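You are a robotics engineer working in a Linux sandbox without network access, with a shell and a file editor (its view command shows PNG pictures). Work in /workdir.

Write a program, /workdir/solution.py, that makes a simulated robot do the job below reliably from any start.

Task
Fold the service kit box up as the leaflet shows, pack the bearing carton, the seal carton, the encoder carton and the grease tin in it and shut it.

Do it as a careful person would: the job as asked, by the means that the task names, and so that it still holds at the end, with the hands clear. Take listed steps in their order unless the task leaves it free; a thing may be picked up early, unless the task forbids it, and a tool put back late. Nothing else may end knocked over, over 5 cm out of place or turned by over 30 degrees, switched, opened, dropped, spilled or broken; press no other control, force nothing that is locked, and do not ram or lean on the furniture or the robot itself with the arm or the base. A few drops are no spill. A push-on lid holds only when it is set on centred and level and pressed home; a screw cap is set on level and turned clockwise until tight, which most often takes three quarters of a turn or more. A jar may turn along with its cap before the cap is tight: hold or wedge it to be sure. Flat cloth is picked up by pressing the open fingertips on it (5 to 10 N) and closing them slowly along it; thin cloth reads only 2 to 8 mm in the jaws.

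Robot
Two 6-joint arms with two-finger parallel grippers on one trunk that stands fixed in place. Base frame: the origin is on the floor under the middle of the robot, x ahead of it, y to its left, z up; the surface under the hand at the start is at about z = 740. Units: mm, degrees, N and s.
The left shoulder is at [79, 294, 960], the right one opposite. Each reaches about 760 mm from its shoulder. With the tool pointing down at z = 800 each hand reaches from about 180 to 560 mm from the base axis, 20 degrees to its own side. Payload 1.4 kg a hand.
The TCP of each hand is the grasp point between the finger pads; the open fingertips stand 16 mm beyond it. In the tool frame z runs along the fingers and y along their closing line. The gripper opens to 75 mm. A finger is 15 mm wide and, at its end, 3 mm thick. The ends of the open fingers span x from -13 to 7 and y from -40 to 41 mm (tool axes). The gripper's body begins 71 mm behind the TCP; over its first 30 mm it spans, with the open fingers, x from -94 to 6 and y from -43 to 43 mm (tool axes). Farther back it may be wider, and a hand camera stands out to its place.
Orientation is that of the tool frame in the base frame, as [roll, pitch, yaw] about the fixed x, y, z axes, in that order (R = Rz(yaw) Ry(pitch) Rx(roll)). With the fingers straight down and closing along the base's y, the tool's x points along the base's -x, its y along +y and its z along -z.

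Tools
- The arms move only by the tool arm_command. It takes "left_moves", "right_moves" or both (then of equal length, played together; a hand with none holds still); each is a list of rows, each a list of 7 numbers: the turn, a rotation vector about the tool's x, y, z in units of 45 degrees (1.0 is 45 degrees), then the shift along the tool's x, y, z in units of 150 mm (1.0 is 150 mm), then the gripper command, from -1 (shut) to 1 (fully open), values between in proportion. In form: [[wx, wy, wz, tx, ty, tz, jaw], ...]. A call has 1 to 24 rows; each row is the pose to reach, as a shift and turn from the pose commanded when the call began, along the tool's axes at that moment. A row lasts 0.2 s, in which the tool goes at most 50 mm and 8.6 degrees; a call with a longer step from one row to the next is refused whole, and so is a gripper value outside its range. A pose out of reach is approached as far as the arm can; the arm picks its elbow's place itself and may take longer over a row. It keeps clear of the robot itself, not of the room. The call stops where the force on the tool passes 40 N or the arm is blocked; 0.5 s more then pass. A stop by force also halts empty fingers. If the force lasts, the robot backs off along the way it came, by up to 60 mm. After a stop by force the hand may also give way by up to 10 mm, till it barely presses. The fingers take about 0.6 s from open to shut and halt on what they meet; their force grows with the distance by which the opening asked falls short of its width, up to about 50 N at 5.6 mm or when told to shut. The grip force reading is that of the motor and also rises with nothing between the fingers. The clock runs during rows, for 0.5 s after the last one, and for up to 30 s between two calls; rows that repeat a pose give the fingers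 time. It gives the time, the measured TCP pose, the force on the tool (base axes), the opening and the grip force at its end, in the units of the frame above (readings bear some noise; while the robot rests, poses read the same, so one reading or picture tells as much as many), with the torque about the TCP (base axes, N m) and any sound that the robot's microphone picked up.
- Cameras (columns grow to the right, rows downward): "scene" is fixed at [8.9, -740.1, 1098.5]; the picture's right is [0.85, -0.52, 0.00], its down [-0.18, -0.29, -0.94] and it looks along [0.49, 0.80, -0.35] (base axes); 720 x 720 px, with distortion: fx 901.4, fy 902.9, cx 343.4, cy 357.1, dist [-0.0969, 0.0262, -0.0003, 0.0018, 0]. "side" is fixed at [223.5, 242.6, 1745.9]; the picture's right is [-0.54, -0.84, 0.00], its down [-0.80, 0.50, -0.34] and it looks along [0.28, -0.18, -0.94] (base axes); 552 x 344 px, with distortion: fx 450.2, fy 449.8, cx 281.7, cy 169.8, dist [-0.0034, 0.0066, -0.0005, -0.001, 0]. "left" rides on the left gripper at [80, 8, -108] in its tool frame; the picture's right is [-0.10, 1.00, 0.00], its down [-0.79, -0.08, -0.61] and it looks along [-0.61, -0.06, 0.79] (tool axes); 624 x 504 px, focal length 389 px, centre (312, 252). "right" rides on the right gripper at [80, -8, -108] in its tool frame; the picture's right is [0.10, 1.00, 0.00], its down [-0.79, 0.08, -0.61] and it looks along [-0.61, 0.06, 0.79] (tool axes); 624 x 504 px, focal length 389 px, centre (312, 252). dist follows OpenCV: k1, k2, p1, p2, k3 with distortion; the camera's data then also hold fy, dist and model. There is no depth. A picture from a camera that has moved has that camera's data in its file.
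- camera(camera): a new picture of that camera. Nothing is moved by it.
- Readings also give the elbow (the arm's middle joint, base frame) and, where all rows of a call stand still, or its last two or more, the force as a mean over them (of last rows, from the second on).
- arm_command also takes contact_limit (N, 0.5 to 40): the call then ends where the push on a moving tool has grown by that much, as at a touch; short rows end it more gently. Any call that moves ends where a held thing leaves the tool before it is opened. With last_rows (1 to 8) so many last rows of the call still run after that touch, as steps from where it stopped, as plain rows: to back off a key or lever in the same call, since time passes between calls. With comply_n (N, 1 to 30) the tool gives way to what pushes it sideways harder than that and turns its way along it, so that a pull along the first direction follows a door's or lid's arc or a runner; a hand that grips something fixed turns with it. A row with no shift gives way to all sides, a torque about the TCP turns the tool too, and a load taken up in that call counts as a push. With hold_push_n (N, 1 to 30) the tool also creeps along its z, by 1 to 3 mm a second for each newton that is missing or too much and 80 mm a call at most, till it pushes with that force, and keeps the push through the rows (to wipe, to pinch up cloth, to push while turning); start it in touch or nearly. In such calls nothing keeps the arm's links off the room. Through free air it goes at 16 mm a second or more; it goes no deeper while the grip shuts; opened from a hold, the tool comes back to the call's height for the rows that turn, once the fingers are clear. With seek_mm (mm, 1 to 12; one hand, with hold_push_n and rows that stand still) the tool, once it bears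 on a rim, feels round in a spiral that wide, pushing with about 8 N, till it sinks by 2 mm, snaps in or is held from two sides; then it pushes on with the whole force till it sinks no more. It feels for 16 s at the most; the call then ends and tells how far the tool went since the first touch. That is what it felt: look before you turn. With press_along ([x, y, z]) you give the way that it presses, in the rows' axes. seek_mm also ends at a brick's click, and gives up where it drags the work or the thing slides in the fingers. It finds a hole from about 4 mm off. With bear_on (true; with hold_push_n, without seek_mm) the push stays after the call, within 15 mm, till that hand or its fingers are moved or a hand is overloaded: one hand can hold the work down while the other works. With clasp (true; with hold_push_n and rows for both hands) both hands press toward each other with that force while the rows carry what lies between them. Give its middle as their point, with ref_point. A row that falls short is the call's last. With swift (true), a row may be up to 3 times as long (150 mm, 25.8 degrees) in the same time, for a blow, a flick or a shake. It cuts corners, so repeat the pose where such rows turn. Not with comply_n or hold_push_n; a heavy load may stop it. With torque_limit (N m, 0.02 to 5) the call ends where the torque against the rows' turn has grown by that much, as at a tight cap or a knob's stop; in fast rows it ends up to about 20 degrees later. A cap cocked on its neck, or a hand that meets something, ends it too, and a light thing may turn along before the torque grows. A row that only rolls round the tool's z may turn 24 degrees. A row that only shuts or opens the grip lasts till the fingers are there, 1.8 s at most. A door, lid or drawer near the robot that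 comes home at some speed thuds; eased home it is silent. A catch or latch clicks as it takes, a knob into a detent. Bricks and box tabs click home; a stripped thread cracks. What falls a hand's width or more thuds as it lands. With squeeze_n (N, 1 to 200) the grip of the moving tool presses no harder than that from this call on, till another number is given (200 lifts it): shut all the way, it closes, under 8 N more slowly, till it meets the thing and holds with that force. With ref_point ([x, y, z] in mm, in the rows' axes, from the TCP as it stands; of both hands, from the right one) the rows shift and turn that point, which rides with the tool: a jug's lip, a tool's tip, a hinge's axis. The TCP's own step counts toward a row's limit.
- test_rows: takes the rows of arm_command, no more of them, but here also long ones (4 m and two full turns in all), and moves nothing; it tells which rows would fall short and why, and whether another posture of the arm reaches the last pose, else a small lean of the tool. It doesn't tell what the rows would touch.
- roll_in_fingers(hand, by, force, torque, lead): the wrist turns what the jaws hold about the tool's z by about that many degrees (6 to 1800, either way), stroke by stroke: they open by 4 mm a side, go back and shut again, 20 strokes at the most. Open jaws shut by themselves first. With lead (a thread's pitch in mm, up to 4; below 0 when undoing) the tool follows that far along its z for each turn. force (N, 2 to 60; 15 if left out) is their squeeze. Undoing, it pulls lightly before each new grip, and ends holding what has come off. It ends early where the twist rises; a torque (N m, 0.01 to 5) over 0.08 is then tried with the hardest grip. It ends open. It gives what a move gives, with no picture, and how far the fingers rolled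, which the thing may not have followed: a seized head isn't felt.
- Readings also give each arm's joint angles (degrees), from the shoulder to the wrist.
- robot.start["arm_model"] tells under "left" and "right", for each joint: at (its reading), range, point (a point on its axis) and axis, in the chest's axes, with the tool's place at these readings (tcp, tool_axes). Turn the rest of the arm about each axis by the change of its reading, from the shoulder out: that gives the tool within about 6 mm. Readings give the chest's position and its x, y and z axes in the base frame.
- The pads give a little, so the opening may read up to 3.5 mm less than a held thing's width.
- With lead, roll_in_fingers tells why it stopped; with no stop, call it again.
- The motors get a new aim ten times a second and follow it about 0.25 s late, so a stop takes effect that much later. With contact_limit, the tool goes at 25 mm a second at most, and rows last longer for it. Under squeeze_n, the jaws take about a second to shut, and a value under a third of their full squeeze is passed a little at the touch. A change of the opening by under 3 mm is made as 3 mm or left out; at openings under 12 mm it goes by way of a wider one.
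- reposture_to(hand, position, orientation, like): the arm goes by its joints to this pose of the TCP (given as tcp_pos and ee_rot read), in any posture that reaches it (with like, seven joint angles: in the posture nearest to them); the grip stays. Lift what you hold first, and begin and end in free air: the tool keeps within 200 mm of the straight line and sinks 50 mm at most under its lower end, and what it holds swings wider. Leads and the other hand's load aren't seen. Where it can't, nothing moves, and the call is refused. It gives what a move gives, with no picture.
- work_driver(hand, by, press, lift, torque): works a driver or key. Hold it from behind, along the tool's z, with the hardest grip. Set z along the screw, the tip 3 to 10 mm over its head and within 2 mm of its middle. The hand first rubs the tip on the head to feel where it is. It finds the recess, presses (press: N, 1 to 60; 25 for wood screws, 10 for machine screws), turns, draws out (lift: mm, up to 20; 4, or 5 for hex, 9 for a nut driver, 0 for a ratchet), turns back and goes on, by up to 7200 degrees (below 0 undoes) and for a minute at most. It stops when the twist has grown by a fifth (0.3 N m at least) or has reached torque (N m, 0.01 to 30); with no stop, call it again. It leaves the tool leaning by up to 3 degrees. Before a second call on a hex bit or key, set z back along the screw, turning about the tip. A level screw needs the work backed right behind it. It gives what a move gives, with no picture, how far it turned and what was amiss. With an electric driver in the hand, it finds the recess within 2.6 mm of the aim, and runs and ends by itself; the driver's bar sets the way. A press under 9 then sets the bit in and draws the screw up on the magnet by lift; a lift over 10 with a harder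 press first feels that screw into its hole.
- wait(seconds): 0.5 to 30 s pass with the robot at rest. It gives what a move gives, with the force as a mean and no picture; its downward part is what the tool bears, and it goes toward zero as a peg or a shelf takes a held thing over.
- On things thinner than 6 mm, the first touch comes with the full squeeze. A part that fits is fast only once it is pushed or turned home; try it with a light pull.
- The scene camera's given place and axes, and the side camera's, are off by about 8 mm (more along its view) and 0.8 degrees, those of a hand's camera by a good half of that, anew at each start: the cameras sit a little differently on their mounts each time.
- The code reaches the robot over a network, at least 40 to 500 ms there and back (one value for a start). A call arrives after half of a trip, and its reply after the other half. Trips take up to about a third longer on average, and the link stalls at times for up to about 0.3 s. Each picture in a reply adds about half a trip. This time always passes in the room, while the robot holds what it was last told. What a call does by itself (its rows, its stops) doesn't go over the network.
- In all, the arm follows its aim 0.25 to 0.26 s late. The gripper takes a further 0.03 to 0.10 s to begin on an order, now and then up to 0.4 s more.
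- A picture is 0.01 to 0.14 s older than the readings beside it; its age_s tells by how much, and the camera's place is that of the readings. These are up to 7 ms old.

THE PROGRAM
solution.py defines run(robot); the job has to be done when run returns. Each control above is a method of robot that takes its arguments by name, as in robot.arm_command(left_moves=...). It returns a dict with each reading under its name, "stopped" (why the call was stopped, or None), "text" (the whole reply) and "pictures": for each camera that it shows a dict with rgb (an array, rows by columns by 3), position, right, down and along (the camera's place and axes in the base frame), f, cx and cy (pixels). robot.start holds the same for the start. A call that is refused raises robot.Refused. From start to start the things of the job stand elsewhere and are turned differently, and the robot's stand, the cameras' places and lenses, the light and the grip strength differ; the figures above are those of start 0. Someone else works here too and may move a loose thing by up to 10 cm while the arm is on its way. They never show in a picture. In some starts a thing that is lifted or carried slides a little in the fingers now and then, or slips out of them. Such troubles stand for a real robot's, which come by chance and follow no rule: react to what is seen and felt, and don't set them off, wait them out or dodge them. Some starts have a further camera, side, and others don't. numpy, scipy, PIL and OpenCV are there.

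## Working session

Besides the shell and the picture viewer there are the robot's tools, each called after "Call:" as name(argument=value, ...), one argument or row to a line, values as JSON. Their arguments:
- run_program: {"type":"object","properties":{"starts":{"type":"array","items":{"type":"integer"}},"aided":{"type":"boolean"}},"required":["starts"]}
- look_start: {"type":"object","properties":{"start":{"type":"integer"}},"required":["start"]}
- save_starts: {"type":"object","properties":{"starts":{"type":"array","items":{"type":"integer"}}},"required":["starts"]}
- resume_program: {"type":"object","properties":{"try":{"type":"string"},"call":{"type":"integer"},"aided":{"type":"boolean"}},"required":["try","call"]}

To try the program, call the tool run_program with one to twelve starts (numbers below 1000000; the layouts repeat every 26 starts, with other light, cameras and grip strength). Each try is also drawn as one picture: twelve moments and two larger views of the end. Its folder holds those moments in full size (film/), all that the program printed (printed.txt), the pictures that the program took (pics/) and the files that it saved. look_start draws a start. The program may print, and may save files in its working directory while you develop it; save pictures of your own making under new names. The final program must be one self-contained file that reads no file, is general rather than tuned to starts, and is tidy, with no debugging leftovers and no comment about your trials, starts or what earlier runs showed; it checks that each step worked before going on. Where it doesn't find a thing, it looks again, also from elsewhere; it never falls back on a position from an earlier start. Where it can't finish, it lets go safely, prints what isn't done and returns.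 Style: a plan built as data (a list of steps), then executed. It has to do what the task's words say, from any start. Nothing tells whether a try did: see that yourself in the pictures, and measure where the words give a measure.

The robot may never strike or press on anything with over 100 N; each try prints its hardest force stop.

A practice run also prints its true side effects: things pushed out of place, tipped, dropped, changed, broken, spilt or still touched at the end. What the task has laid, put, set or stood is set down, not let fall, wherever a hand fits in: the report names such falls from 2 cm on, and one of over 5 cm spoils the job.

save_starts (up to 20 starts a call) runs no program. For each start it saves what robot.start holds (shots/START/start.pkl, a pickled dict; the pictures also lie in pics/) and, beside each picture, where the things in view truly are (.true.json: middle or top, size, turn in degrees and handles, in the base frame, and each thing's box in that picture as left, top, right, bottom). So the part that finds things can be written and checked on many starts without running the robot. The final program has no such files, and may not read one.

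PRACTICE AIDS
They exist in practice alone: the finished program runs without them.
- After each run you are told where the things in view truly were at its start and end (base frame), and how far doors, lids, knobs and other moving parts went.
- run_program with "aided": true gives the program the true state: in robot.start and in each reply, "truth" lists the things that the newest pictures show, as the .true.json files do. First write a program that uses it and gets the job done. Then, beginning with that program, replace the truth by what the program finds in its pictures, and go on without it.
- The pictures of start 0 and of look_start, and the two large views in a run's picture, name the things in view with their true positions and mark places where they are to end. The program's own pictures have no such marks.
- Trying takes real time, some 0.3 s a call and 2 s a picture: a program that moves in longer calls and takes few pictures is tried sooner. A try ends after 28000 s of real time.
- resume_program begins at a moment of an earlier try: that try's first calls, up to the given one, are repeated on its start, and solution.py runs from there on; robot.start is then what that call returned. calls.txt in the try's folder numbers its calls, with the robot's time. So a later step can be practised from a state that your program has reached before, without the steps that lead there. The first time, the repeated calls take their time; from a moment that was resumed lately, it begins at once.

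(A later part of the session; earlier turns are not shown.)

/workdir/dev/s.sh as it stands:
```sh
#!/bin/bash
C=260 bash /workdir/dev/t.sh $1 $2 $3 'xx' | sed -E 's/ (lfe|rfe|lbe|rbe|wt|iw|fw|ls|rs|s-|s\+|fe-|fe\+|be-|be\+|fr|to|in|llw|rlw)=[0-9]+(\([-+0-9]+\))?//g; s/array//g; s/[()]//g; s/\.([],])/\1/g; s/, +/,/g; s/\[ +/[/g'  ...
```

View /workdir/tmp/o.png

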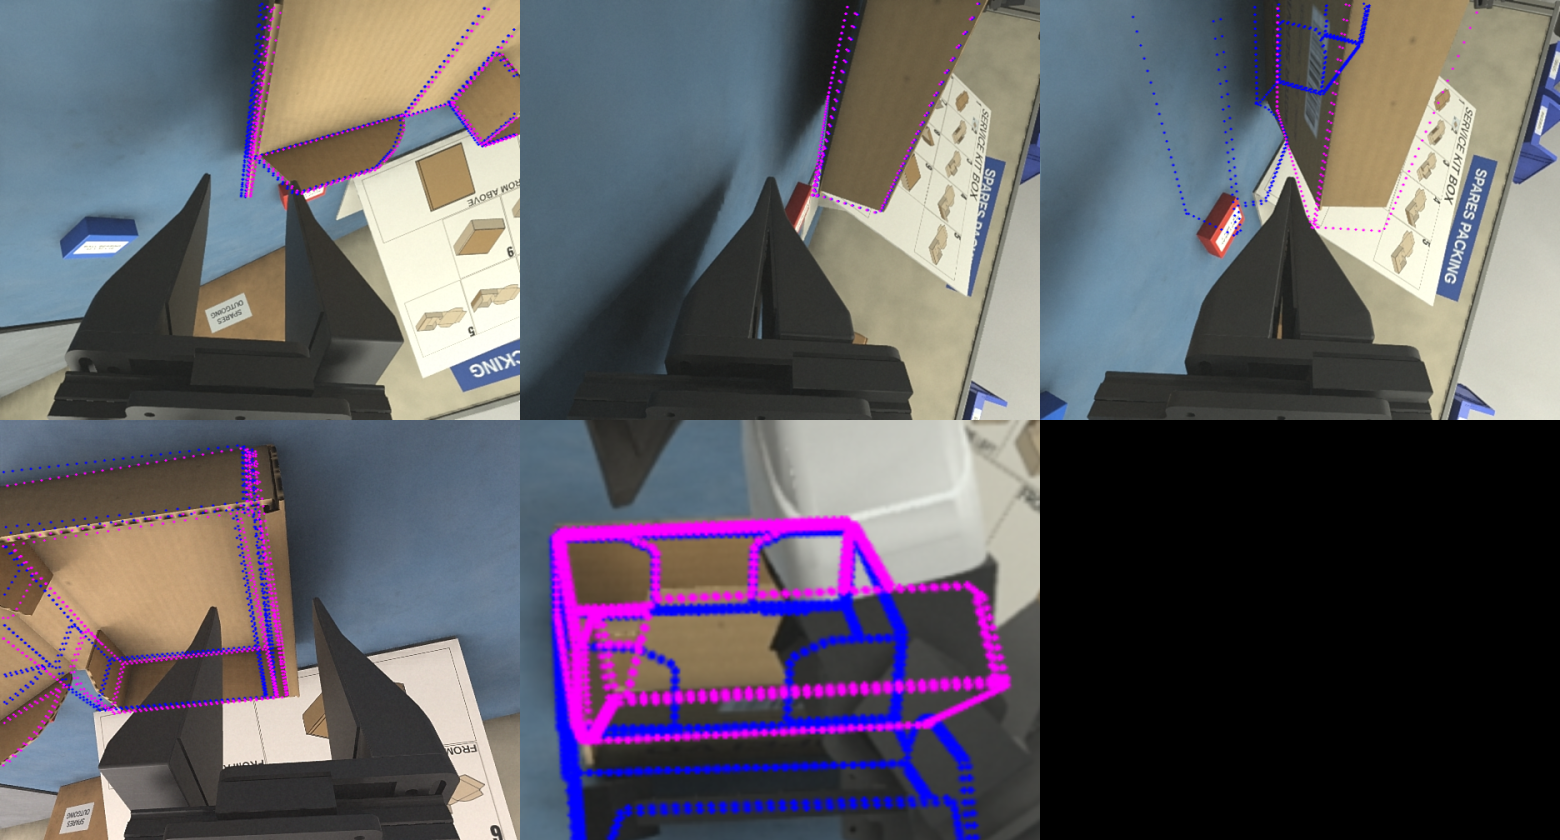

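```bash
cd /workdir; for k in 1 3 6 7 8 9 10 11 12 13 14 15; do echo -n "$k: "; grep ' look' runs/116_start$k/trace.txt | python3 -c "
import sys,re
last={}
out=[]
for l in sys.stdin:
    for n,v,e in re.findall(r'([bf]e[-+])=(\d+)(\([-+0-9]+\))?',l):
        if abs(int(v)-last.get(n,0))>2: out.append(f'{l.split()[0]}:{n}={v}{e}')
        last[n]=int(v)
print(' '.join(out)[:260])"; done; bash dev/br.sh 116_start7 | cut -c1-150 | head -32
```

```text
1: 295:fe-=89 312:fe+=88(+3) 343:be-=84 360:be+=87(-3) 503:fe+=90 855:be-=90(-7) 962:be+=90(-5)
3: 231:fe-=88 247:fe+=88(+3) 277:be-=89(-3) 293:be+=89(-3)
6: 275:fe+=89 292:fe-=89 308:be+=85 325:be-=89
7: 300:fe+=89 328:fe-=89 356:be+=88(-3) 372:be-=89 474:be+=80(+5) 506:be+=76(+9) 709:be-=92(-5) 709:be+=89(-5) 716:be-=89
8: 369:fe-=89 386:fe+=88(+3) 414:be-=85(-5) 443:be+=88(-3) 567:fe+=90 874:be-=90(-8) 1154:be+=102(-15) 1174:be+=88 1216:be-=92(-10) 1216:be+=92(-6) 1236:be-=88(-6) 1236:be+=88 1357:be-=97(-15) 1377:be-=89(-7) 1434:be+=105(-18) 1455:be+=89
9: 312:fe-=89 329:fe+=89(+3) 361:be-=89(-4) 377:be+=88
10: 255:fe+=85(+6) 272:fe-=89 304:be+=89 336:be-=88(-4)
11: 292:fe-=7 308:fe-=83 324:fe+=89(+3) 352:be-=82 367:be-=94(-4) 384:be+=89(-3) 492:fe-=85 543:fe-=90 934:be+=86 957:be+=90(-3) 977:be-=90
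12: 289:fe-=83 306:fe+=88 338:be-=86 355:be+=88 448:fe-=90
13: 244:fe-=89 260:fe+=87(+4) 290:be-=89 307:be+=87 526:be-=84(+4) 548:be-=79(+9) 618:be-=38(+50) 618:be+=82(+4)
14: 255:fe-=89 272:fe+=89 304:be-=89(-3) 335:be+=88(-3)
15: 409:fe-=86(+4) 441:fe+=81(+3) 458:be-=88(-3) 490:be+=87(-3) 601:fe-=90 601:fe+=90
16 pinch flap  (R,(-30,1,0),52,0.9) -> 21 @386,-48,167  t=70
31 pinch flap  (R,(-30,1,15),52,0.9) -> 35 @387,-45,167  t=91
46 fold flap  (R,(-30,1,15),0.3) -> 66 {63 awkward pinch side+ 20.0 to [405. -40.] 165.0} @402,-38,166  t=152
76 pinch side+  (R,(0,-1,15),40,1.2) -> 12 @402,-38,166  t=174
91 pinch side+  (R,(-28,-1,15),40,1.3) -> 21 @401,-37,166  t=197
106 pinch side+  (R,(-28,-1,15),40,1.3) -> 29 @401,-37,166  t=218
120 pinch side+  (R,(-28,-1,15),40,1.3) -> 63 {134 awkward pinch side- 20.0 to [330. 0.] 195.0} @338,3,194  t=279
145 pinch side-  (L,(-55,-1,0),52,3.3) -> 16 @337,2,194  t=301
160 pinch side-  (L,(-55,-1,0),52,3.4) -> 33 @335,0,194  t=322
174 fold side-  (L,(-55,-1,0),0.7) -> 67 @333,-2,194  t=345
191 press side+  (R,(55,1,-25),3.7),(L,(-45.0),-40,0.4) -> 78/0/0 @331,-2,195  t=372
210 press side+  (R,(55,1,-25),2.8),(L,(-45.0),-40,0.4) -> 84/0/0 @332,-2,195  t=407
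230 press side-  (L,(28,-1,30),2.2),(R,(45.0),110,0.6) -> 79(+3)/0/0 @332,-1,194  t=446
251 press side-  (L,(28,-1,30),2.1),(R,(45.0),110,0.5) -> 84/0/0 {270 awkward twist front ear+ 20.0 to [380. 0.] 165.0} @379,-2,166  t=526
285 twist front ear+  (L,(-1,0),25,2.5),(R,-45,(160.0),0.1) -> 89/84 {301 awkward twist front ear- 5.6 to [380. 0.] 180.0} @380,2,179  t=613
313 twist front ear-  (L,(1,15),0,2.4),(R,45,(160.0),0.2) -> 89/84 {329 awkward twist back ear+ 4.6 to [380. -40.] 180.0} @382,-40,180  t=701
341 twist back ear+  (R,(-1,0),25,2.8),(L,0,(-160.0),0.2) -> 88(-3)/84 @383,-41,180  t=733
357 twist back ear-  (R,(1,15),0,2.2),(L,45,(-160.0),0.2) -> 89/84 @384,-41,180  t=774
373 curl top  (L,(-15,-1,8),1.3),(R,15,20,1.2) -> 0/0 @382,-41,180  t=813
390 curl top  (L,(-15,-1,8),1.3),(R,15,20,1.3) -> 0/0 @382,-41,180  t=840
405 curl top  (L,(-15,-1,32),2.3),(R,-15,20,0.9) -> 0/0 @383,-41,180  t=868
420 curl top  (L,(15,-1,8),1.6),(R,15,20,1.4) -> 0/0 @382,-40,180  t=896
435 curl top  (L,(-15,-1,8),2.0),(R,-15,45,1.8) -> 0/31 @383,-41,180 fe+=89(+5) t=925
450 hoist front  (L,(0,-1,8),2.7),(R,15,45,1.8) -> 24/46(+3) @382,-41,179 s+=79(+5) fe+=89(+5) t=959
467 roll inner  (L,(40,-1,-8),2.9),(R,15,45,2.4) -> {506 awkward pinch wing- 5.6 to [430. 0.] 150.0} @432,1,150 be+=76(+8) t=1082
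518 pinch wing-  (R,(250,1,0),52,1.2) -> 24 @431,3,150 be+=76(+8) t=1103
533 pinch wing-  (R,(250,1,0),52,1.2) -> 38 @431,4,150 be+=76(+7) t=1124
547 fold wing-  (R,(228,1,0),0.4) -> 70 @430,6,150 be+=76(+6) t=1147
564 fold wing-  (R,(228,1,0),0.4) -> 93 {582 awkward pinch wing+ 20.0 to [480. 0.] 150.0} {593 awkward pinch wing+ 20.0 to [505. 0.] 150.0} @503,-0,15
605 pinch wing+  (R,(205,-1,15),40,0.9) -> 14 @501,0,150 be+=76(+5) t=1261
619 pinch wing+  (R,(205,-1,15),52,0.9) -> 29 @501,1,150 be+=76(+5) t=1283
633 pinch wing+  (R,(205,-1,15),52,0.9) -> 66 @500,1,150 be+=76(+6) t=1304
```

```bash
cd /workdir; cat dev/dry.py; n=$(grep -m1 '== peel' runs/116_start6/trace.txt | cut -d' ' -f1); bash dev/s.sh 116_start6 $n 9999 | cut -c1-170 | head -30; for k in 1 8 11 14; do bash dev/br.sh 116_start$k | grep 'peel\|raise' | cut -c1-200; done; bash dev/br.sh 116_start15 | tail -12 | cut -c1-260
```

```text
exec(open('/workdir/dev/replay.py').read())
ROOMS=pickle.load(open('/workdir/tmp/rooms.pkl','rb'))
class Still:
    Refused=ValueError
    def __init__(s,i): s.start=util.load(i)
def dry(i):
    job=Job(Still(i)); job.note=lambda *a:None; job.ck=lambda:None
    c,y=util.box_truth(i); job.belief.x[54:57]=c[0],c[1],np.degrees(y)
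    job.edge,extra=ROOMS[i]; job.things.update({k:Block(*v) for k,v in extra.items()})
    T=util.truth(i)
    for n in SIZES:
        t=T[n]; job.things[n]=Block(vec(*t.get('centre',t.get('middle'))),rot(EZ,t['yaw']),SIZES[n]/2)
    return job
def setbox(job,b):
    job.belief.x[54:57]=(*b.centre,b.yaw)
    for n,a in b.angles.items(): job.belief.x[FOLD[n]]=a
711 look r fl [[-1,0,0]] [112,0,268,0] box 387,-81,176 d-12,-1,-0.3 w-=92 w+=89 fl=73 
711 == peel back ['right',[-25,1,30,55],0.4,'left',-48,-1,30,0.3]
713 look l [[0,-3,0]] [287,4] box 387,-83,175 d-12,-3,-0.9 w-=92 w+=89 fl=73 
721 look r [[6,2,-1]] [112,1] box 387,-81,176 d-12,-2,0.1 w-=92 w+=89 fl=73 
733 look rl ba,li [[-4,0,0],[3,-1,0]] [119,0,235,0,403,2] box 387,-81,175 d-12,-2,0.0 ba=17 w-=92 w+=89 fl=71 
733 == raise back ['right',-30,1,25,1.5,'left',-48,1,42,0.4]
735 look l [[-1,0,0]] [102,10] box 386,-81,175 d-13,-2,-0.2 ba=17 w-=92 w+=89 fl=71 
745 look r [[11,-35,0]] [0,34,209,38,533,6] box 401,-117,173 d-15,8,0.2 ba=16+3 w-=92 w+=89 fl=71 
745 TROUBLE raise back the box is not where it was
748 ! left hand out of reach,approached as far as the arm can: row 15 row 15: joint 4 at its end 1 is at the shoulder; short by 18.0 mm and 5.0 degrees
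758 look sslr ba,li [[-20,81,0],[-36,78,-1]] [438,0,466,3,50,0,131,0] box 381,-34,170 d-12,-0,0.1 ba=11 w-=92 w+=89 fl=71 
758 TROUBLE raise back it is out of reach
770 look sslr ba,li [[0,0,0],[0,0,0]] [440,0,469,4,50,0,131,0] box 381,-34,170 d-12,0,0.1 ba=11 w-=92 w+=89 fl=71 
770 TROUBLE raise back it is out of reach
782 look sslr ba,li [[0,0,0],[0,0,0]] [436,0,467,5,51,1,130,0] box 381,-34,170 d-12,0,0.1 ba=11 w-=92 w+=89 fl=71 
782 TROUBLE raise back it is out of reach
794 look sslr ba,li [[0,0,0],[0,0,0]] [438,0,466,5,49,1,127,0] box 381,-33,170 d-12,1,0.1 ba=11 w-=92 w+=89 fl=71 
794 TROUBLE raise back it is out of reach
806 look sslr ba,li [[0,0,0],[0,0,0]] [442,0,470,3,52,1,129,0] box 380,-34,170 d-13,0,0.1 ba=11-3 w-=92 w+=89 fl=71 
806 TROUBLE raise back it is out of reach
818 look sslr ba,li [[0,0,0],[0,0,0]] [439,0,469,4,49,1,128,0] box 381,-33,170 d-12,1,0.1 ba=11-3 w-=92 w+=89 fl=71 
818 LEFT ['raise back','pack bearing carton','pack seal carton','pack encoder carton','pack grease tin','shut lid']
772 peel back  (L,(-25,-1,15),55,0.2),(R,(40,1,0),0.2) -> 17/0 {795 awkward raise back 20.0 to [330. -40.] 0.0} @332,-43,-0 to=86(-6) in=93(+5) t=1568
809 raise back  (L,(0,-1,10),1.1),(R,(40,1,0),0.2) -> {818 ! the left forearm leant on something, up to 14 N} {818 ! stopped in row 12 (left hand): the arm was blocked (forearm on something outside); 
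830 raise back  (L,(0,-1,25),1.4),(R,(40,1,0),0.2) -> 33/-0(+4) @331,-53,-1 be-=90(-7) t=1647
791 peel back  (L,(25,-1,42),42,2.3),(R,(-40,1,15),0.1) -> 11/0 @464,-120,15  t=1548
814 peel back  (L,(25,-1,42),42,3.8),(R,(-40,1,15),0.1) -> 11/0 {837 awkward raise back 20.0 to [ 430. -160.] 15.0} @427,-159,16  t=1617
850 raise back  (L,(0,-1,10),3.6),(R,(40,1,15),0.1) -> 33/0(+3) @430,-163,15 be-=90(-8) t=1654
784 peel back  (L,(25,-1,42),48,2.2),(R,(-40,1,15),0.1) -> 14/0 @520,-34,26  t=1592
807 raise back  (L,(30,-1,-10),1.2),(R,(-40,1,15),0.1) -> 33(-3)/-0(+3) @522,-38,26  t=1631
722 peel back  (L,(25,-1,42),48,1.4),(R,(-40,1,15),0.1) -> 15/0 @503,-76,14 to=86(-5) t=1522
744 raise back  (L,(0,-1,25),0.7),(R,(-40,1,15),0.1) -> 34(-6)/-0(+6) @505,-80,13 be-=89(-5) ba=34(-6) li=-0(+6) t=1558
979 shut lid  (L,(0,-1,10),0.2),(R,,0.1) -> LOST@987 {987 TROUBLE shut lid the box does not look as it should} 50/48 {999 TROUBLE shut lid it is out of reach} 52 {1011 TROUBLE fold flap it is out of r
393 twist front ear-  (R,(-1,0),25,2.6),(L,0,(160.0),0.2) -> 86(+4)/89 {410 awkward twist front ear+ 20.0 to [430. 0.] -15.0} @430,0,-15  t=798
425 twist front ear+  (R,(1,0),0,3.9),(L,-45,(160.0),0.2) -> 81(+3)/87 @428,-1,-15  t=836
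442 twist back ear-  (L,(-1,0),25,2.5),(R,0,(-160.0),0.2) -> 88(-3)/88 {459 awkward twist back ear+ 20.0 to [430. 0.] 15.0} @428,6,15  t=931
474 twist back ear+  (L,(1,15),0,3.7),(R,-45,(-160.0),0.2) -> 87(-3)/88 @430,5,16  t=969
491 curl top  (R,(-15,1,8),0.6),(L,-15,20,1.1) -> 0/31 @430,5,16  t=1008
508 hoist front  (R,(-15,1,32),2.4),(L,15,20,1.4) -> 22/43(+3) {526 awkward roll inner 20.0 to [430. -40.] 15.0} {541 awkward roll inner 20.0 to [430. -40.] 15.0} @435,-42,16  t=1137
555 roll inner  (R,(-40,1,8),6.7),(L,-15,20,1.5) -> {582 ! stopped in row 2 (right hand): the held thing left the tool; the commanded pose is now th} {584 ! stopped in row 1 (right hand): the held thing left the tool; the commanded pose is now th} {591 ! stopp
617 pinch wing+  (L,(250,-1,-10),52,3.6) -> 20 @433,-39,14  t=1270
632 pinch wing+  (L,(250,-1,-10),52,3.6) -> 34 @432,-40,14  t=1292
646 fold wing+  (L,(250,-1,0),0.7) -> {660 ! stopped in row 1 (left hand): the held thing left the tool; the commanded pose is now the} 55 @423,-51,17  t=1318
666 fold wing+  (L,(250,-1,0),0.5) -> 93 {684 TROUBLE pinch wing- it is out of reach} 0(+75) {696 awkward fold wing- 20.0 to [455. -40.] 15.0} @453,-39,16 w-=0(+75) t=1435
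711 fold wing-  (L,(228,1,30),0.5) -> 0(+75) LOST@730 {730 TROUBLE fold wing- the box does not look as it should} {732 ! heard: thud} 0 {742 TROUBLE fold wing- it is out of reach} 0 {754 TROUBLE pinch wing- it is out of reach} 0 {766 TROUBLE pinch wing- it is 
```

```bash
cd /workdir/dev; wc -l p*.py x3.py dbg.py; cat p7_job.py
```

```text
   137 p1_math.py
    43 p1b_shape.py
   189 p2_robot.py
   134 p3_box.py
   206 p4_see.py
   215 p5_belief.py
    51 p5b_find.py
   160 p6_plan.py
   377 p7_job.py
   124 p7a_slide.py
   226 p7b_fold.py
   237 p7c_hem.py
   189 p7d_lid.py
   129 p7e_pack.py
    63 p7f_main.py
    59 x3.py
    33 dbg.py
  2572 total


# ----------------------------------------------------------------- the job

LEVEL = vec(1, 1, 0)
LOST = 0.25  # the misfit above which the box is searched for
# Where the left hand looks round from: its place, its camera's side, its lean and its roll. The right hand mirrors it.
SURVEY = (((390, 150, 990), 180, 20, 0), ((330, 280, 990), 235, 15, 0), ((330, 240, 900), 120, 5, -15), ((400, 130, 880), 190, 12, -25))


class Job:
    """The robot, what it believes about the room, and the moves that all steps share."""

    def __init__(self, robot):
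        self.body = Body(robot)
        self.arms = self.body.arms
        self.belief = Belief(self.body)
        self.fixed = [name for name in robot.start["pictures"] if name not in HANDS]
        self.things, self.held, self.edge = {}, {}, 0.0
        self.whim, self.chance = 0.0, np.random.default_rng(0)

    @property
    def box(self):
        return self.belief.box

    def look(self, *cameras, folds=None, moved=2.0):
        """See where the box is, which may have moved a little, and how far the creases named in `folds` are folded.
        If the pictures speak against the result, the fixed cameras are asked too, and then the box is searched for."""
        belief, folds = self.belief, folds or {}
        views = [belief.view(name) for name in dict.fromkeys(cameras + ("scene",) * bool(folds))]
        before = belief.x.copy(), belief.cov.copy()
        if belief.follow(views, folds, moved) < LOST:
            return views
        views += [belief.view(name) for name in self.fixed if name not in [view.name for view in views]]
        for searching, span, turn in (([], 0, 0), ([v for v in views if v.name in self.fixed], 140, 40), (views, 400, 80)):
            belief.x, belief.cov = before[0].copy(), before[1].copy()
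            if searching:
                belief.search(searching, [self.box], span, turn)
            if belief.follow(views, folds, 5) < LOST:
                return views
        belief.x, belief.cov = before
        belief.refresh(views)
        raise Trouble("the box does not look as it should")

    def lookouts(self, places):
        """Take the hands to such of the places as are free, one after another."""
        for (place, facing, lean, roll), (hand, s) in product(places, zip(HANDS, (1, -1))):
            goal = Goal(vec(*place) * (1, s, 1), tool_axes(s * facing, lean, s * roll), OPEN, np.zeros(3))
            if rank(self.body, [Way(hand, [goal])], self.blocks(), self.edge) and self.go(hand, self.arms[hand].joints_for(goal), OPEN):
                yield hand

    def look_round(self):
        """Pictures from the survey's places."""
        for hand in self.lookouts(SURVEY):
            view = self.belief.view(hand)
            self.belief.fit(view, (40, 24, 16, 10, 6, 4, 3))
            self.belief.refresh([view])
            yield view

    def review(self, creases):
        """After trouble: see with all cameras where the box lies and what became of its creases."""
        views = self.look(*self.fixed, *self.lookouts(SURVEY[:1]), folds=creases, moved=8)
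        self.belief.recheck(views, [name for name in PANELS if name not in (*named(creases), *self.belief.fast)])

    def survey(self):
        """Find the blank, learn from it how far the arms and cameras are off, and find what else is on the table."""
        belief = self.belief
        views = [belief.view(name, picture) for name, picture in self.body.robot.start["pictures"].items()]
        belief.search(views, [Box(vec(430, 0), yaw) for yaw in (0, 180)], 260, 88)
        views += self.look_round()
        belief.refresh(views)
        self.edge = table_edge(views)
        self.things["leaflet"] = find_leaflet(views, self.edge)
        for name in SIZES:
            self.spot(name, views)
        return views

    def spot(self, name, views, near=WORK_MIDDLE, span=640):
        """Note where pictures show a thing. False if they don't."""
        thing = find_thing(views, name, near, span, TABLE)
        if thing and self.box.holds(thing.centre):
            thing = find_thing(views, name, thing.centre, 12, TABLE + CARD)
        if thing:
            self.things[name] = thing
        return bool(thing)

    def find(self, name):
        """Find a thing anew: from where the cameras are, and else from the survey's places."""
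        if not self.spot(name, [self.belief.view(camera) for camera in (*self.fixed, *HANDS)]):
            if not any(self.spot(name, [view]) for view in self.look_round()):
                raise Trouble("it is not found")

    def blocks(self, without=(), box=None):
        things = [block for name, block in self.things.items() if name not in without]
        return panel_blocks(box or self.box, without) + things

    def plan(self, ways, box, without=()):
        """The feasible ways, the best first. After several failures chance has a say, so that another one is tried."""
        ways = [replace(w, cost=w.cost + self.whim * self.chance.random()) for w in ways]
        ways = rank(self.body, ways, self.blocks(without, box), self.edge)
        if not ways:
            raise Trouble("it is out of reach")
        return ways

    def go(self, hand, end, jaw):
        """The jaws close before the way, or open after it."""
        arm, held = self.arms[hand], self.held.get(hand)
        blocks, narrow = [replace(b, half=b.half + 22 * bool(held)) for b in self.blocks([held])], min(jaw, arm.jaw)
        way = route(self.body, hand, end, arm.width if held else narrow, blocks)
        if way is None:
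            return False
        stops = [(inverse(hand, *arm.commanded), narrow)] * int(narrow < arm.jaw) + [(q, narrow) for q in way]
        if not self.body.play({hand: stops + [(end, jaw)] * int(narrow < jaw)}, carrying=bool(held)):
            raise Trouble(f"the {hand} arm was stopped on its way")
        arm.settle()
        return True

    def rest(self, hand):
        arm = self.arms[hand]
        if np.abs(inverse(hand, *arm.commanded) - REST[hand]).max() > 1:
            if not self.go(hand, REST[hand], arm.jaw if self.held.get(hand) else OPEN):
                raise Trouble(f"the {hand} arm has no clear way back")

    def travel(self, hand, goal):
        """Through free air to a goal."""
        end = self.arms[hand].joints_for(goal)
        if not self.go(hand, end, goal.jaw):
            self.rest(hand)
            if not self.go(hand, end, goal.jaw):
                raise Trouble(f"the {hand} arm has no clear way there")
        self.arms[hand].goal = goal

    def make_room(self, way):
        """Take the other arm back if it stands near where this one is to work."""
        idle = self.arms[other(way.hand)]
        if ball_gaps(way.balls, balls(idle.name, idle.q, idle.jaw)).min() < 70:
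            self.rest(idle.name)

    def approach(self, way):
        """Go to where a way begins, and see whether the box still lies as it did."""
        before = self.box
        self.travel(way.hand, way.goals[0])
        self.look(way.hand)
        if before.distance(self.box) > 25:
            raise Trouble("the box is not where it was")

    def move(self, hand, *goals, **options):
        self.follow({hand: goals}, **options)

    def follow(self, paths, **options):
        if not self.body.follow(paths, **options):
            raise Trouble(self.body.reply["stopped"] or "a pose was out of reach")

    def land(self, hand, touching, pressing):
        """Come down gently on something hard."""
        self.move(hand, touching.shifted(6 * EZ), step=15)
        self.move(hand, touching, touching.toward(pressing, 0.4), step=5)
        self.move(hand, pressing, step=12)

    def miss(self, hand, goal):
        return goal.point - self.arms[hand].at(goal.offset)

    def aim(self, hand, goal, within=1.2):
        """Go to a goal and take out what the joints' friction leaves. Returns that correction."""
        arm, told = self.arms[hand], goal
        self.move(hand, goal, step=20)
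        for _ in range(2):
            miss = self.miss(hand, goal)
            if np.linalg.norm(miss) < within:
                break
            if np.linalg.norm(miss) > 35:
                raise Trouble(f"the {hand} hand does not get to its place")
            told = told.shifted(0.8 * miss, axes=turned_by(0.6 * turn_of(goal.axes @ arm.pose()[1].T)) @ told.axes)
            self.move(hand, told)
        return told.point - goal.point

    def track(self, goals, shifts, gain=0.6, **options):
        """Go to one goal a hand. `shifts` gathers what the hands named in it fall short by."""
        self.follow({h: [g.shifted(shifts.get(h, 0))] for h, g in goals.items()}, **options)
        for h in shifts.keys() & goals.keys():
            shift = shifts[h] + gain * self.miss(h, goals[h])
            shifts[h] = shift * 25 / max(np.linalg.norm(shift), 25)

    def let_go(self):
        """Set down what is held, ease off, open and take both hands back."""
        for hand, arm in self.arms.items():
            arm.commanded = (arm.read_tcp, arm.read_axes)
            arm.settle()
            if self.held.pop(hand, None) and arm.width > 20:
                self.body.move(hand, arm.goal.shifted((TABLE - arm.at()[2]) * EZ), step=10, contact_limit=12)
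            eased, rise = replace(arm.goal, jaw=min(arm.width + 40, OPEN)), np.clip(TABLE + 150 - arm.at()[2], 0, 90)
            back = eased.shifted(-0.5 * rise * eased.axes[:, 2])
            self.body.move(hand, eased, eased, back, back.shifted(0.6 * rise * EZ))
        for hand in HANDS + HANDS:
            with suppress(Trouble):
                self.go(hand, REST[hand], OPEN)


@dataclass
class Step:
    """A line of the plan. It offers ways for a working hand and for a helping one, does its work by the
    best of them, and is done when its panel stays folded by `least` degrees. It aims at `angle`."""
    name: str
    angle: float = 0.0
    least: float = 0.0
    tries = setbacks = 0
    comfort = 4.5  # the cost of its ways above which a better place for the box is sought

    def __str__(self):
        return f"{type(self).__name__.lower()} {self.name}"

    def progress(self, job):
        return job.box.angles[self.name]

    def done(self, job):
        return self.progress(job) > self.least

    def spoilt(self, job):
        """Whether its work has come undone again."""
        return self.progress(job) < min(self.least - 8, 55)

    def outcome(self, box):
        return box.folded({self.name: max(self.angle, box.angles[self.name])})

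    def touched(self):
        return family(self.name)

    def creases(self):
        """The creases that it bends, and the angles between which they may come to rest."""
        return {self.name: (-5, 110)}

    def prepare(self, job):
        pass

    def helpers(self, job, box):
        return []

    def mismatch(self, worker, helper):
        return 0.0

    def choose(self, job, box):
        workers, helpers = job.plan(self.workers(job, box), box, self.touched()), self.helpers(job, box)
        if not helpers:
            return workers[:1]
        return best_pair(workers[:30], self.rank_helpers(job, helpers, box), self.mismatch)

    def rank_helpers(self, job, ways, box):
        return job.plan(ways, box)


class Crease:
    """A place on a crease, and the hand's stance over it: jaws across the crease."""

    def __init__(self, box, name, along, camera=1, lean=0.0):
        panel = PANELS[name]
        r, t = box.frames()[panel.parent]
        self.name, self.stance, self.camera, self.lean = name, (along, camera, lean), camera, lean
        self.point = r @ (panel.pivot + along * np.abs(panel.axis)) + t
        self.axis, self.up = r @ panel.axis, r[:, 2]
        self.out = np.cross(self.up, self.axis)
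        self.upright = np.column_stack([camera * self.axis, -camera * self.out, -self.up]) @ rot(EY, -lean)

    def on(self, box):
        return Crease(box, self.name, *self.stance)

    def ray(self, angle):
        return self.out * cosd(angle) + self.up * sind(angle)

    def axes(self, roll):
        """The hand's body rolls toward the inside of the fold."""
        return rot(self.axis, roll) @ self.upright

    def inner_tip(self, width):
        return tip_point(self.lean, self.camera * width / 2)

    def outer_tip(self, width):
        return tip_point(self.lean, -self.camera * width / 2)


def stances(box, name, places, leans=(-25, -10, 0, 15, 30, 42)):
    for along, camera, lean in product(places, (1, -1), leans):
        crease = Crease(box, name, along, camera, lean)
        for hand in HANDS:
            yield hand, crease, 0.4 * abs(lean - 10) / 30


def crease_moment(name, angle):
    """N mm that it takes to fold a crease this far."""
    length = np.ptp(PANELS[name].outline @ PANELS[name].axis)
    stiffness = 0.025 if name == "top" else 0.04 if PANELS[name].axis[0] else 0.092
    return length * min(stiffness * min(angle, 0.38 * angle + 10.5), 2.0)


SPRING_BACK = 0.65  # the share of a fold beyond its elastic part that stays


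def overfold(rest):
    """How far a crease has to go for it to spring back to `rest`."""
    return rest / SPRING_BACK + 17


# ----------------------------------------------------------- holding the box

def tip_point(lean, across=0.0):
    """The corner of the fingertips that touches first."""
    return vec(np.interp(lean, (-5, 5), (-5, 6)), across, TIP)


def pin_ways(box, spots, push=np.zeros(3)):
    """Ways to press the open fingertips on card that lies flat. A spot is u, v and the force."""
    ways = []
    for facing, lean in product(range(0, 360, 24), (-20, 0, 18, 32, 43)):
        axes = tool_axes(box.yaw + facing, lean)
        for (u, v, weight), hand in product(spots, HANDS):
            down = Goal(box.at(u, v), axes, OPEN, tip_point(lean), -weight * EZ)
            ways.append(Way(hand, [down.slack().shifted(75 * EZ), bracing(down, push), down], abs(lean - 10) / 100, (u, v)))
    return ways


def pin(job, way):
    job.approach(way)
    down = replace(way.goals[-1], point=job.box.at(*way.detail))
    job.move(way.hand, down.slack().shifted(8 * EZ), down.slack(), down, step=20)
    if abs(job.miss(way.hand, down)[2]) > 12:
        raise Trouble("the holding hand did not land on the card")
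    return down


def unpin(job, hand, down):
    job.move(hand, down.slack(), down.slack().shifted(75 * EZ), step=40)


def bracing(down, force):
    """The holding hand's goal while the other one pushes on the box with `force`."""
    return replace(down, force=down.force - 0.7 * force * LEVEL)


def braced(job, hand, path, shift, down, **options):
    """One hand works while the other one holds against it. Returns how far the first falls short."""
    job.follow({hand: [g.shifted(shift) for g in path], other(hand): [bracing(down, g.force) for g in path]}, **options)
    return job.miss(hand, path[-1])


UPRIGHT, ASTRIDE = 12.0, 44.0


def wall_grip(crease, box, jaw, beyond=0.0):
    """Fingers on both faces of a standing wall. They hold it up to `beyond` degrees nearer to upright."""
    crease, angle = crease.on(box), min(box.angles[crease.name] + beyond, 90)
    return Goal(crease.point + 24 * crease.ray(angle), crease.axes(angle - 90), jaw)


def drawn_back(goal, by, jaw=36):
    return goal.shifted(-by * goal.axes[:, 2], jaw=jaw)


def hold_ways(box, places):
    ways = []
    for name in places:
        for hand, crease, cost in stances(box, name, places[name]):
            grip = wall_grip(crease, box, ASTRIDE, UPRIGHT)
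            ways.append(Way(hand, [drawn_back(grip, 60, ASTRIDE), grip], cost, crease))
    return ways


def hold(job, way):
    """Take the box by a wall. Returns the hand's goal."""
    job.approach(way)
    grip = wall_grip(way.detail, job.box, ASTRIDE, UPRIGHT)
    grip = grip.shifted(job.aim(way.hand, drawn_back(grip, 40, ASTRIDE)))
    job.move(way.hand, grip, step=20)
    job.move(way.hand, replace(grip, jaw=0), hold=3, squeeze_n=35)
    return replace(grip, jaw=0)


def release(job, hand, grip):
    job.move(hand, grip.slack(), *(drawn_back(grip.slack(), by, ASTRIDE) for by in (0, 0, 60)))
```

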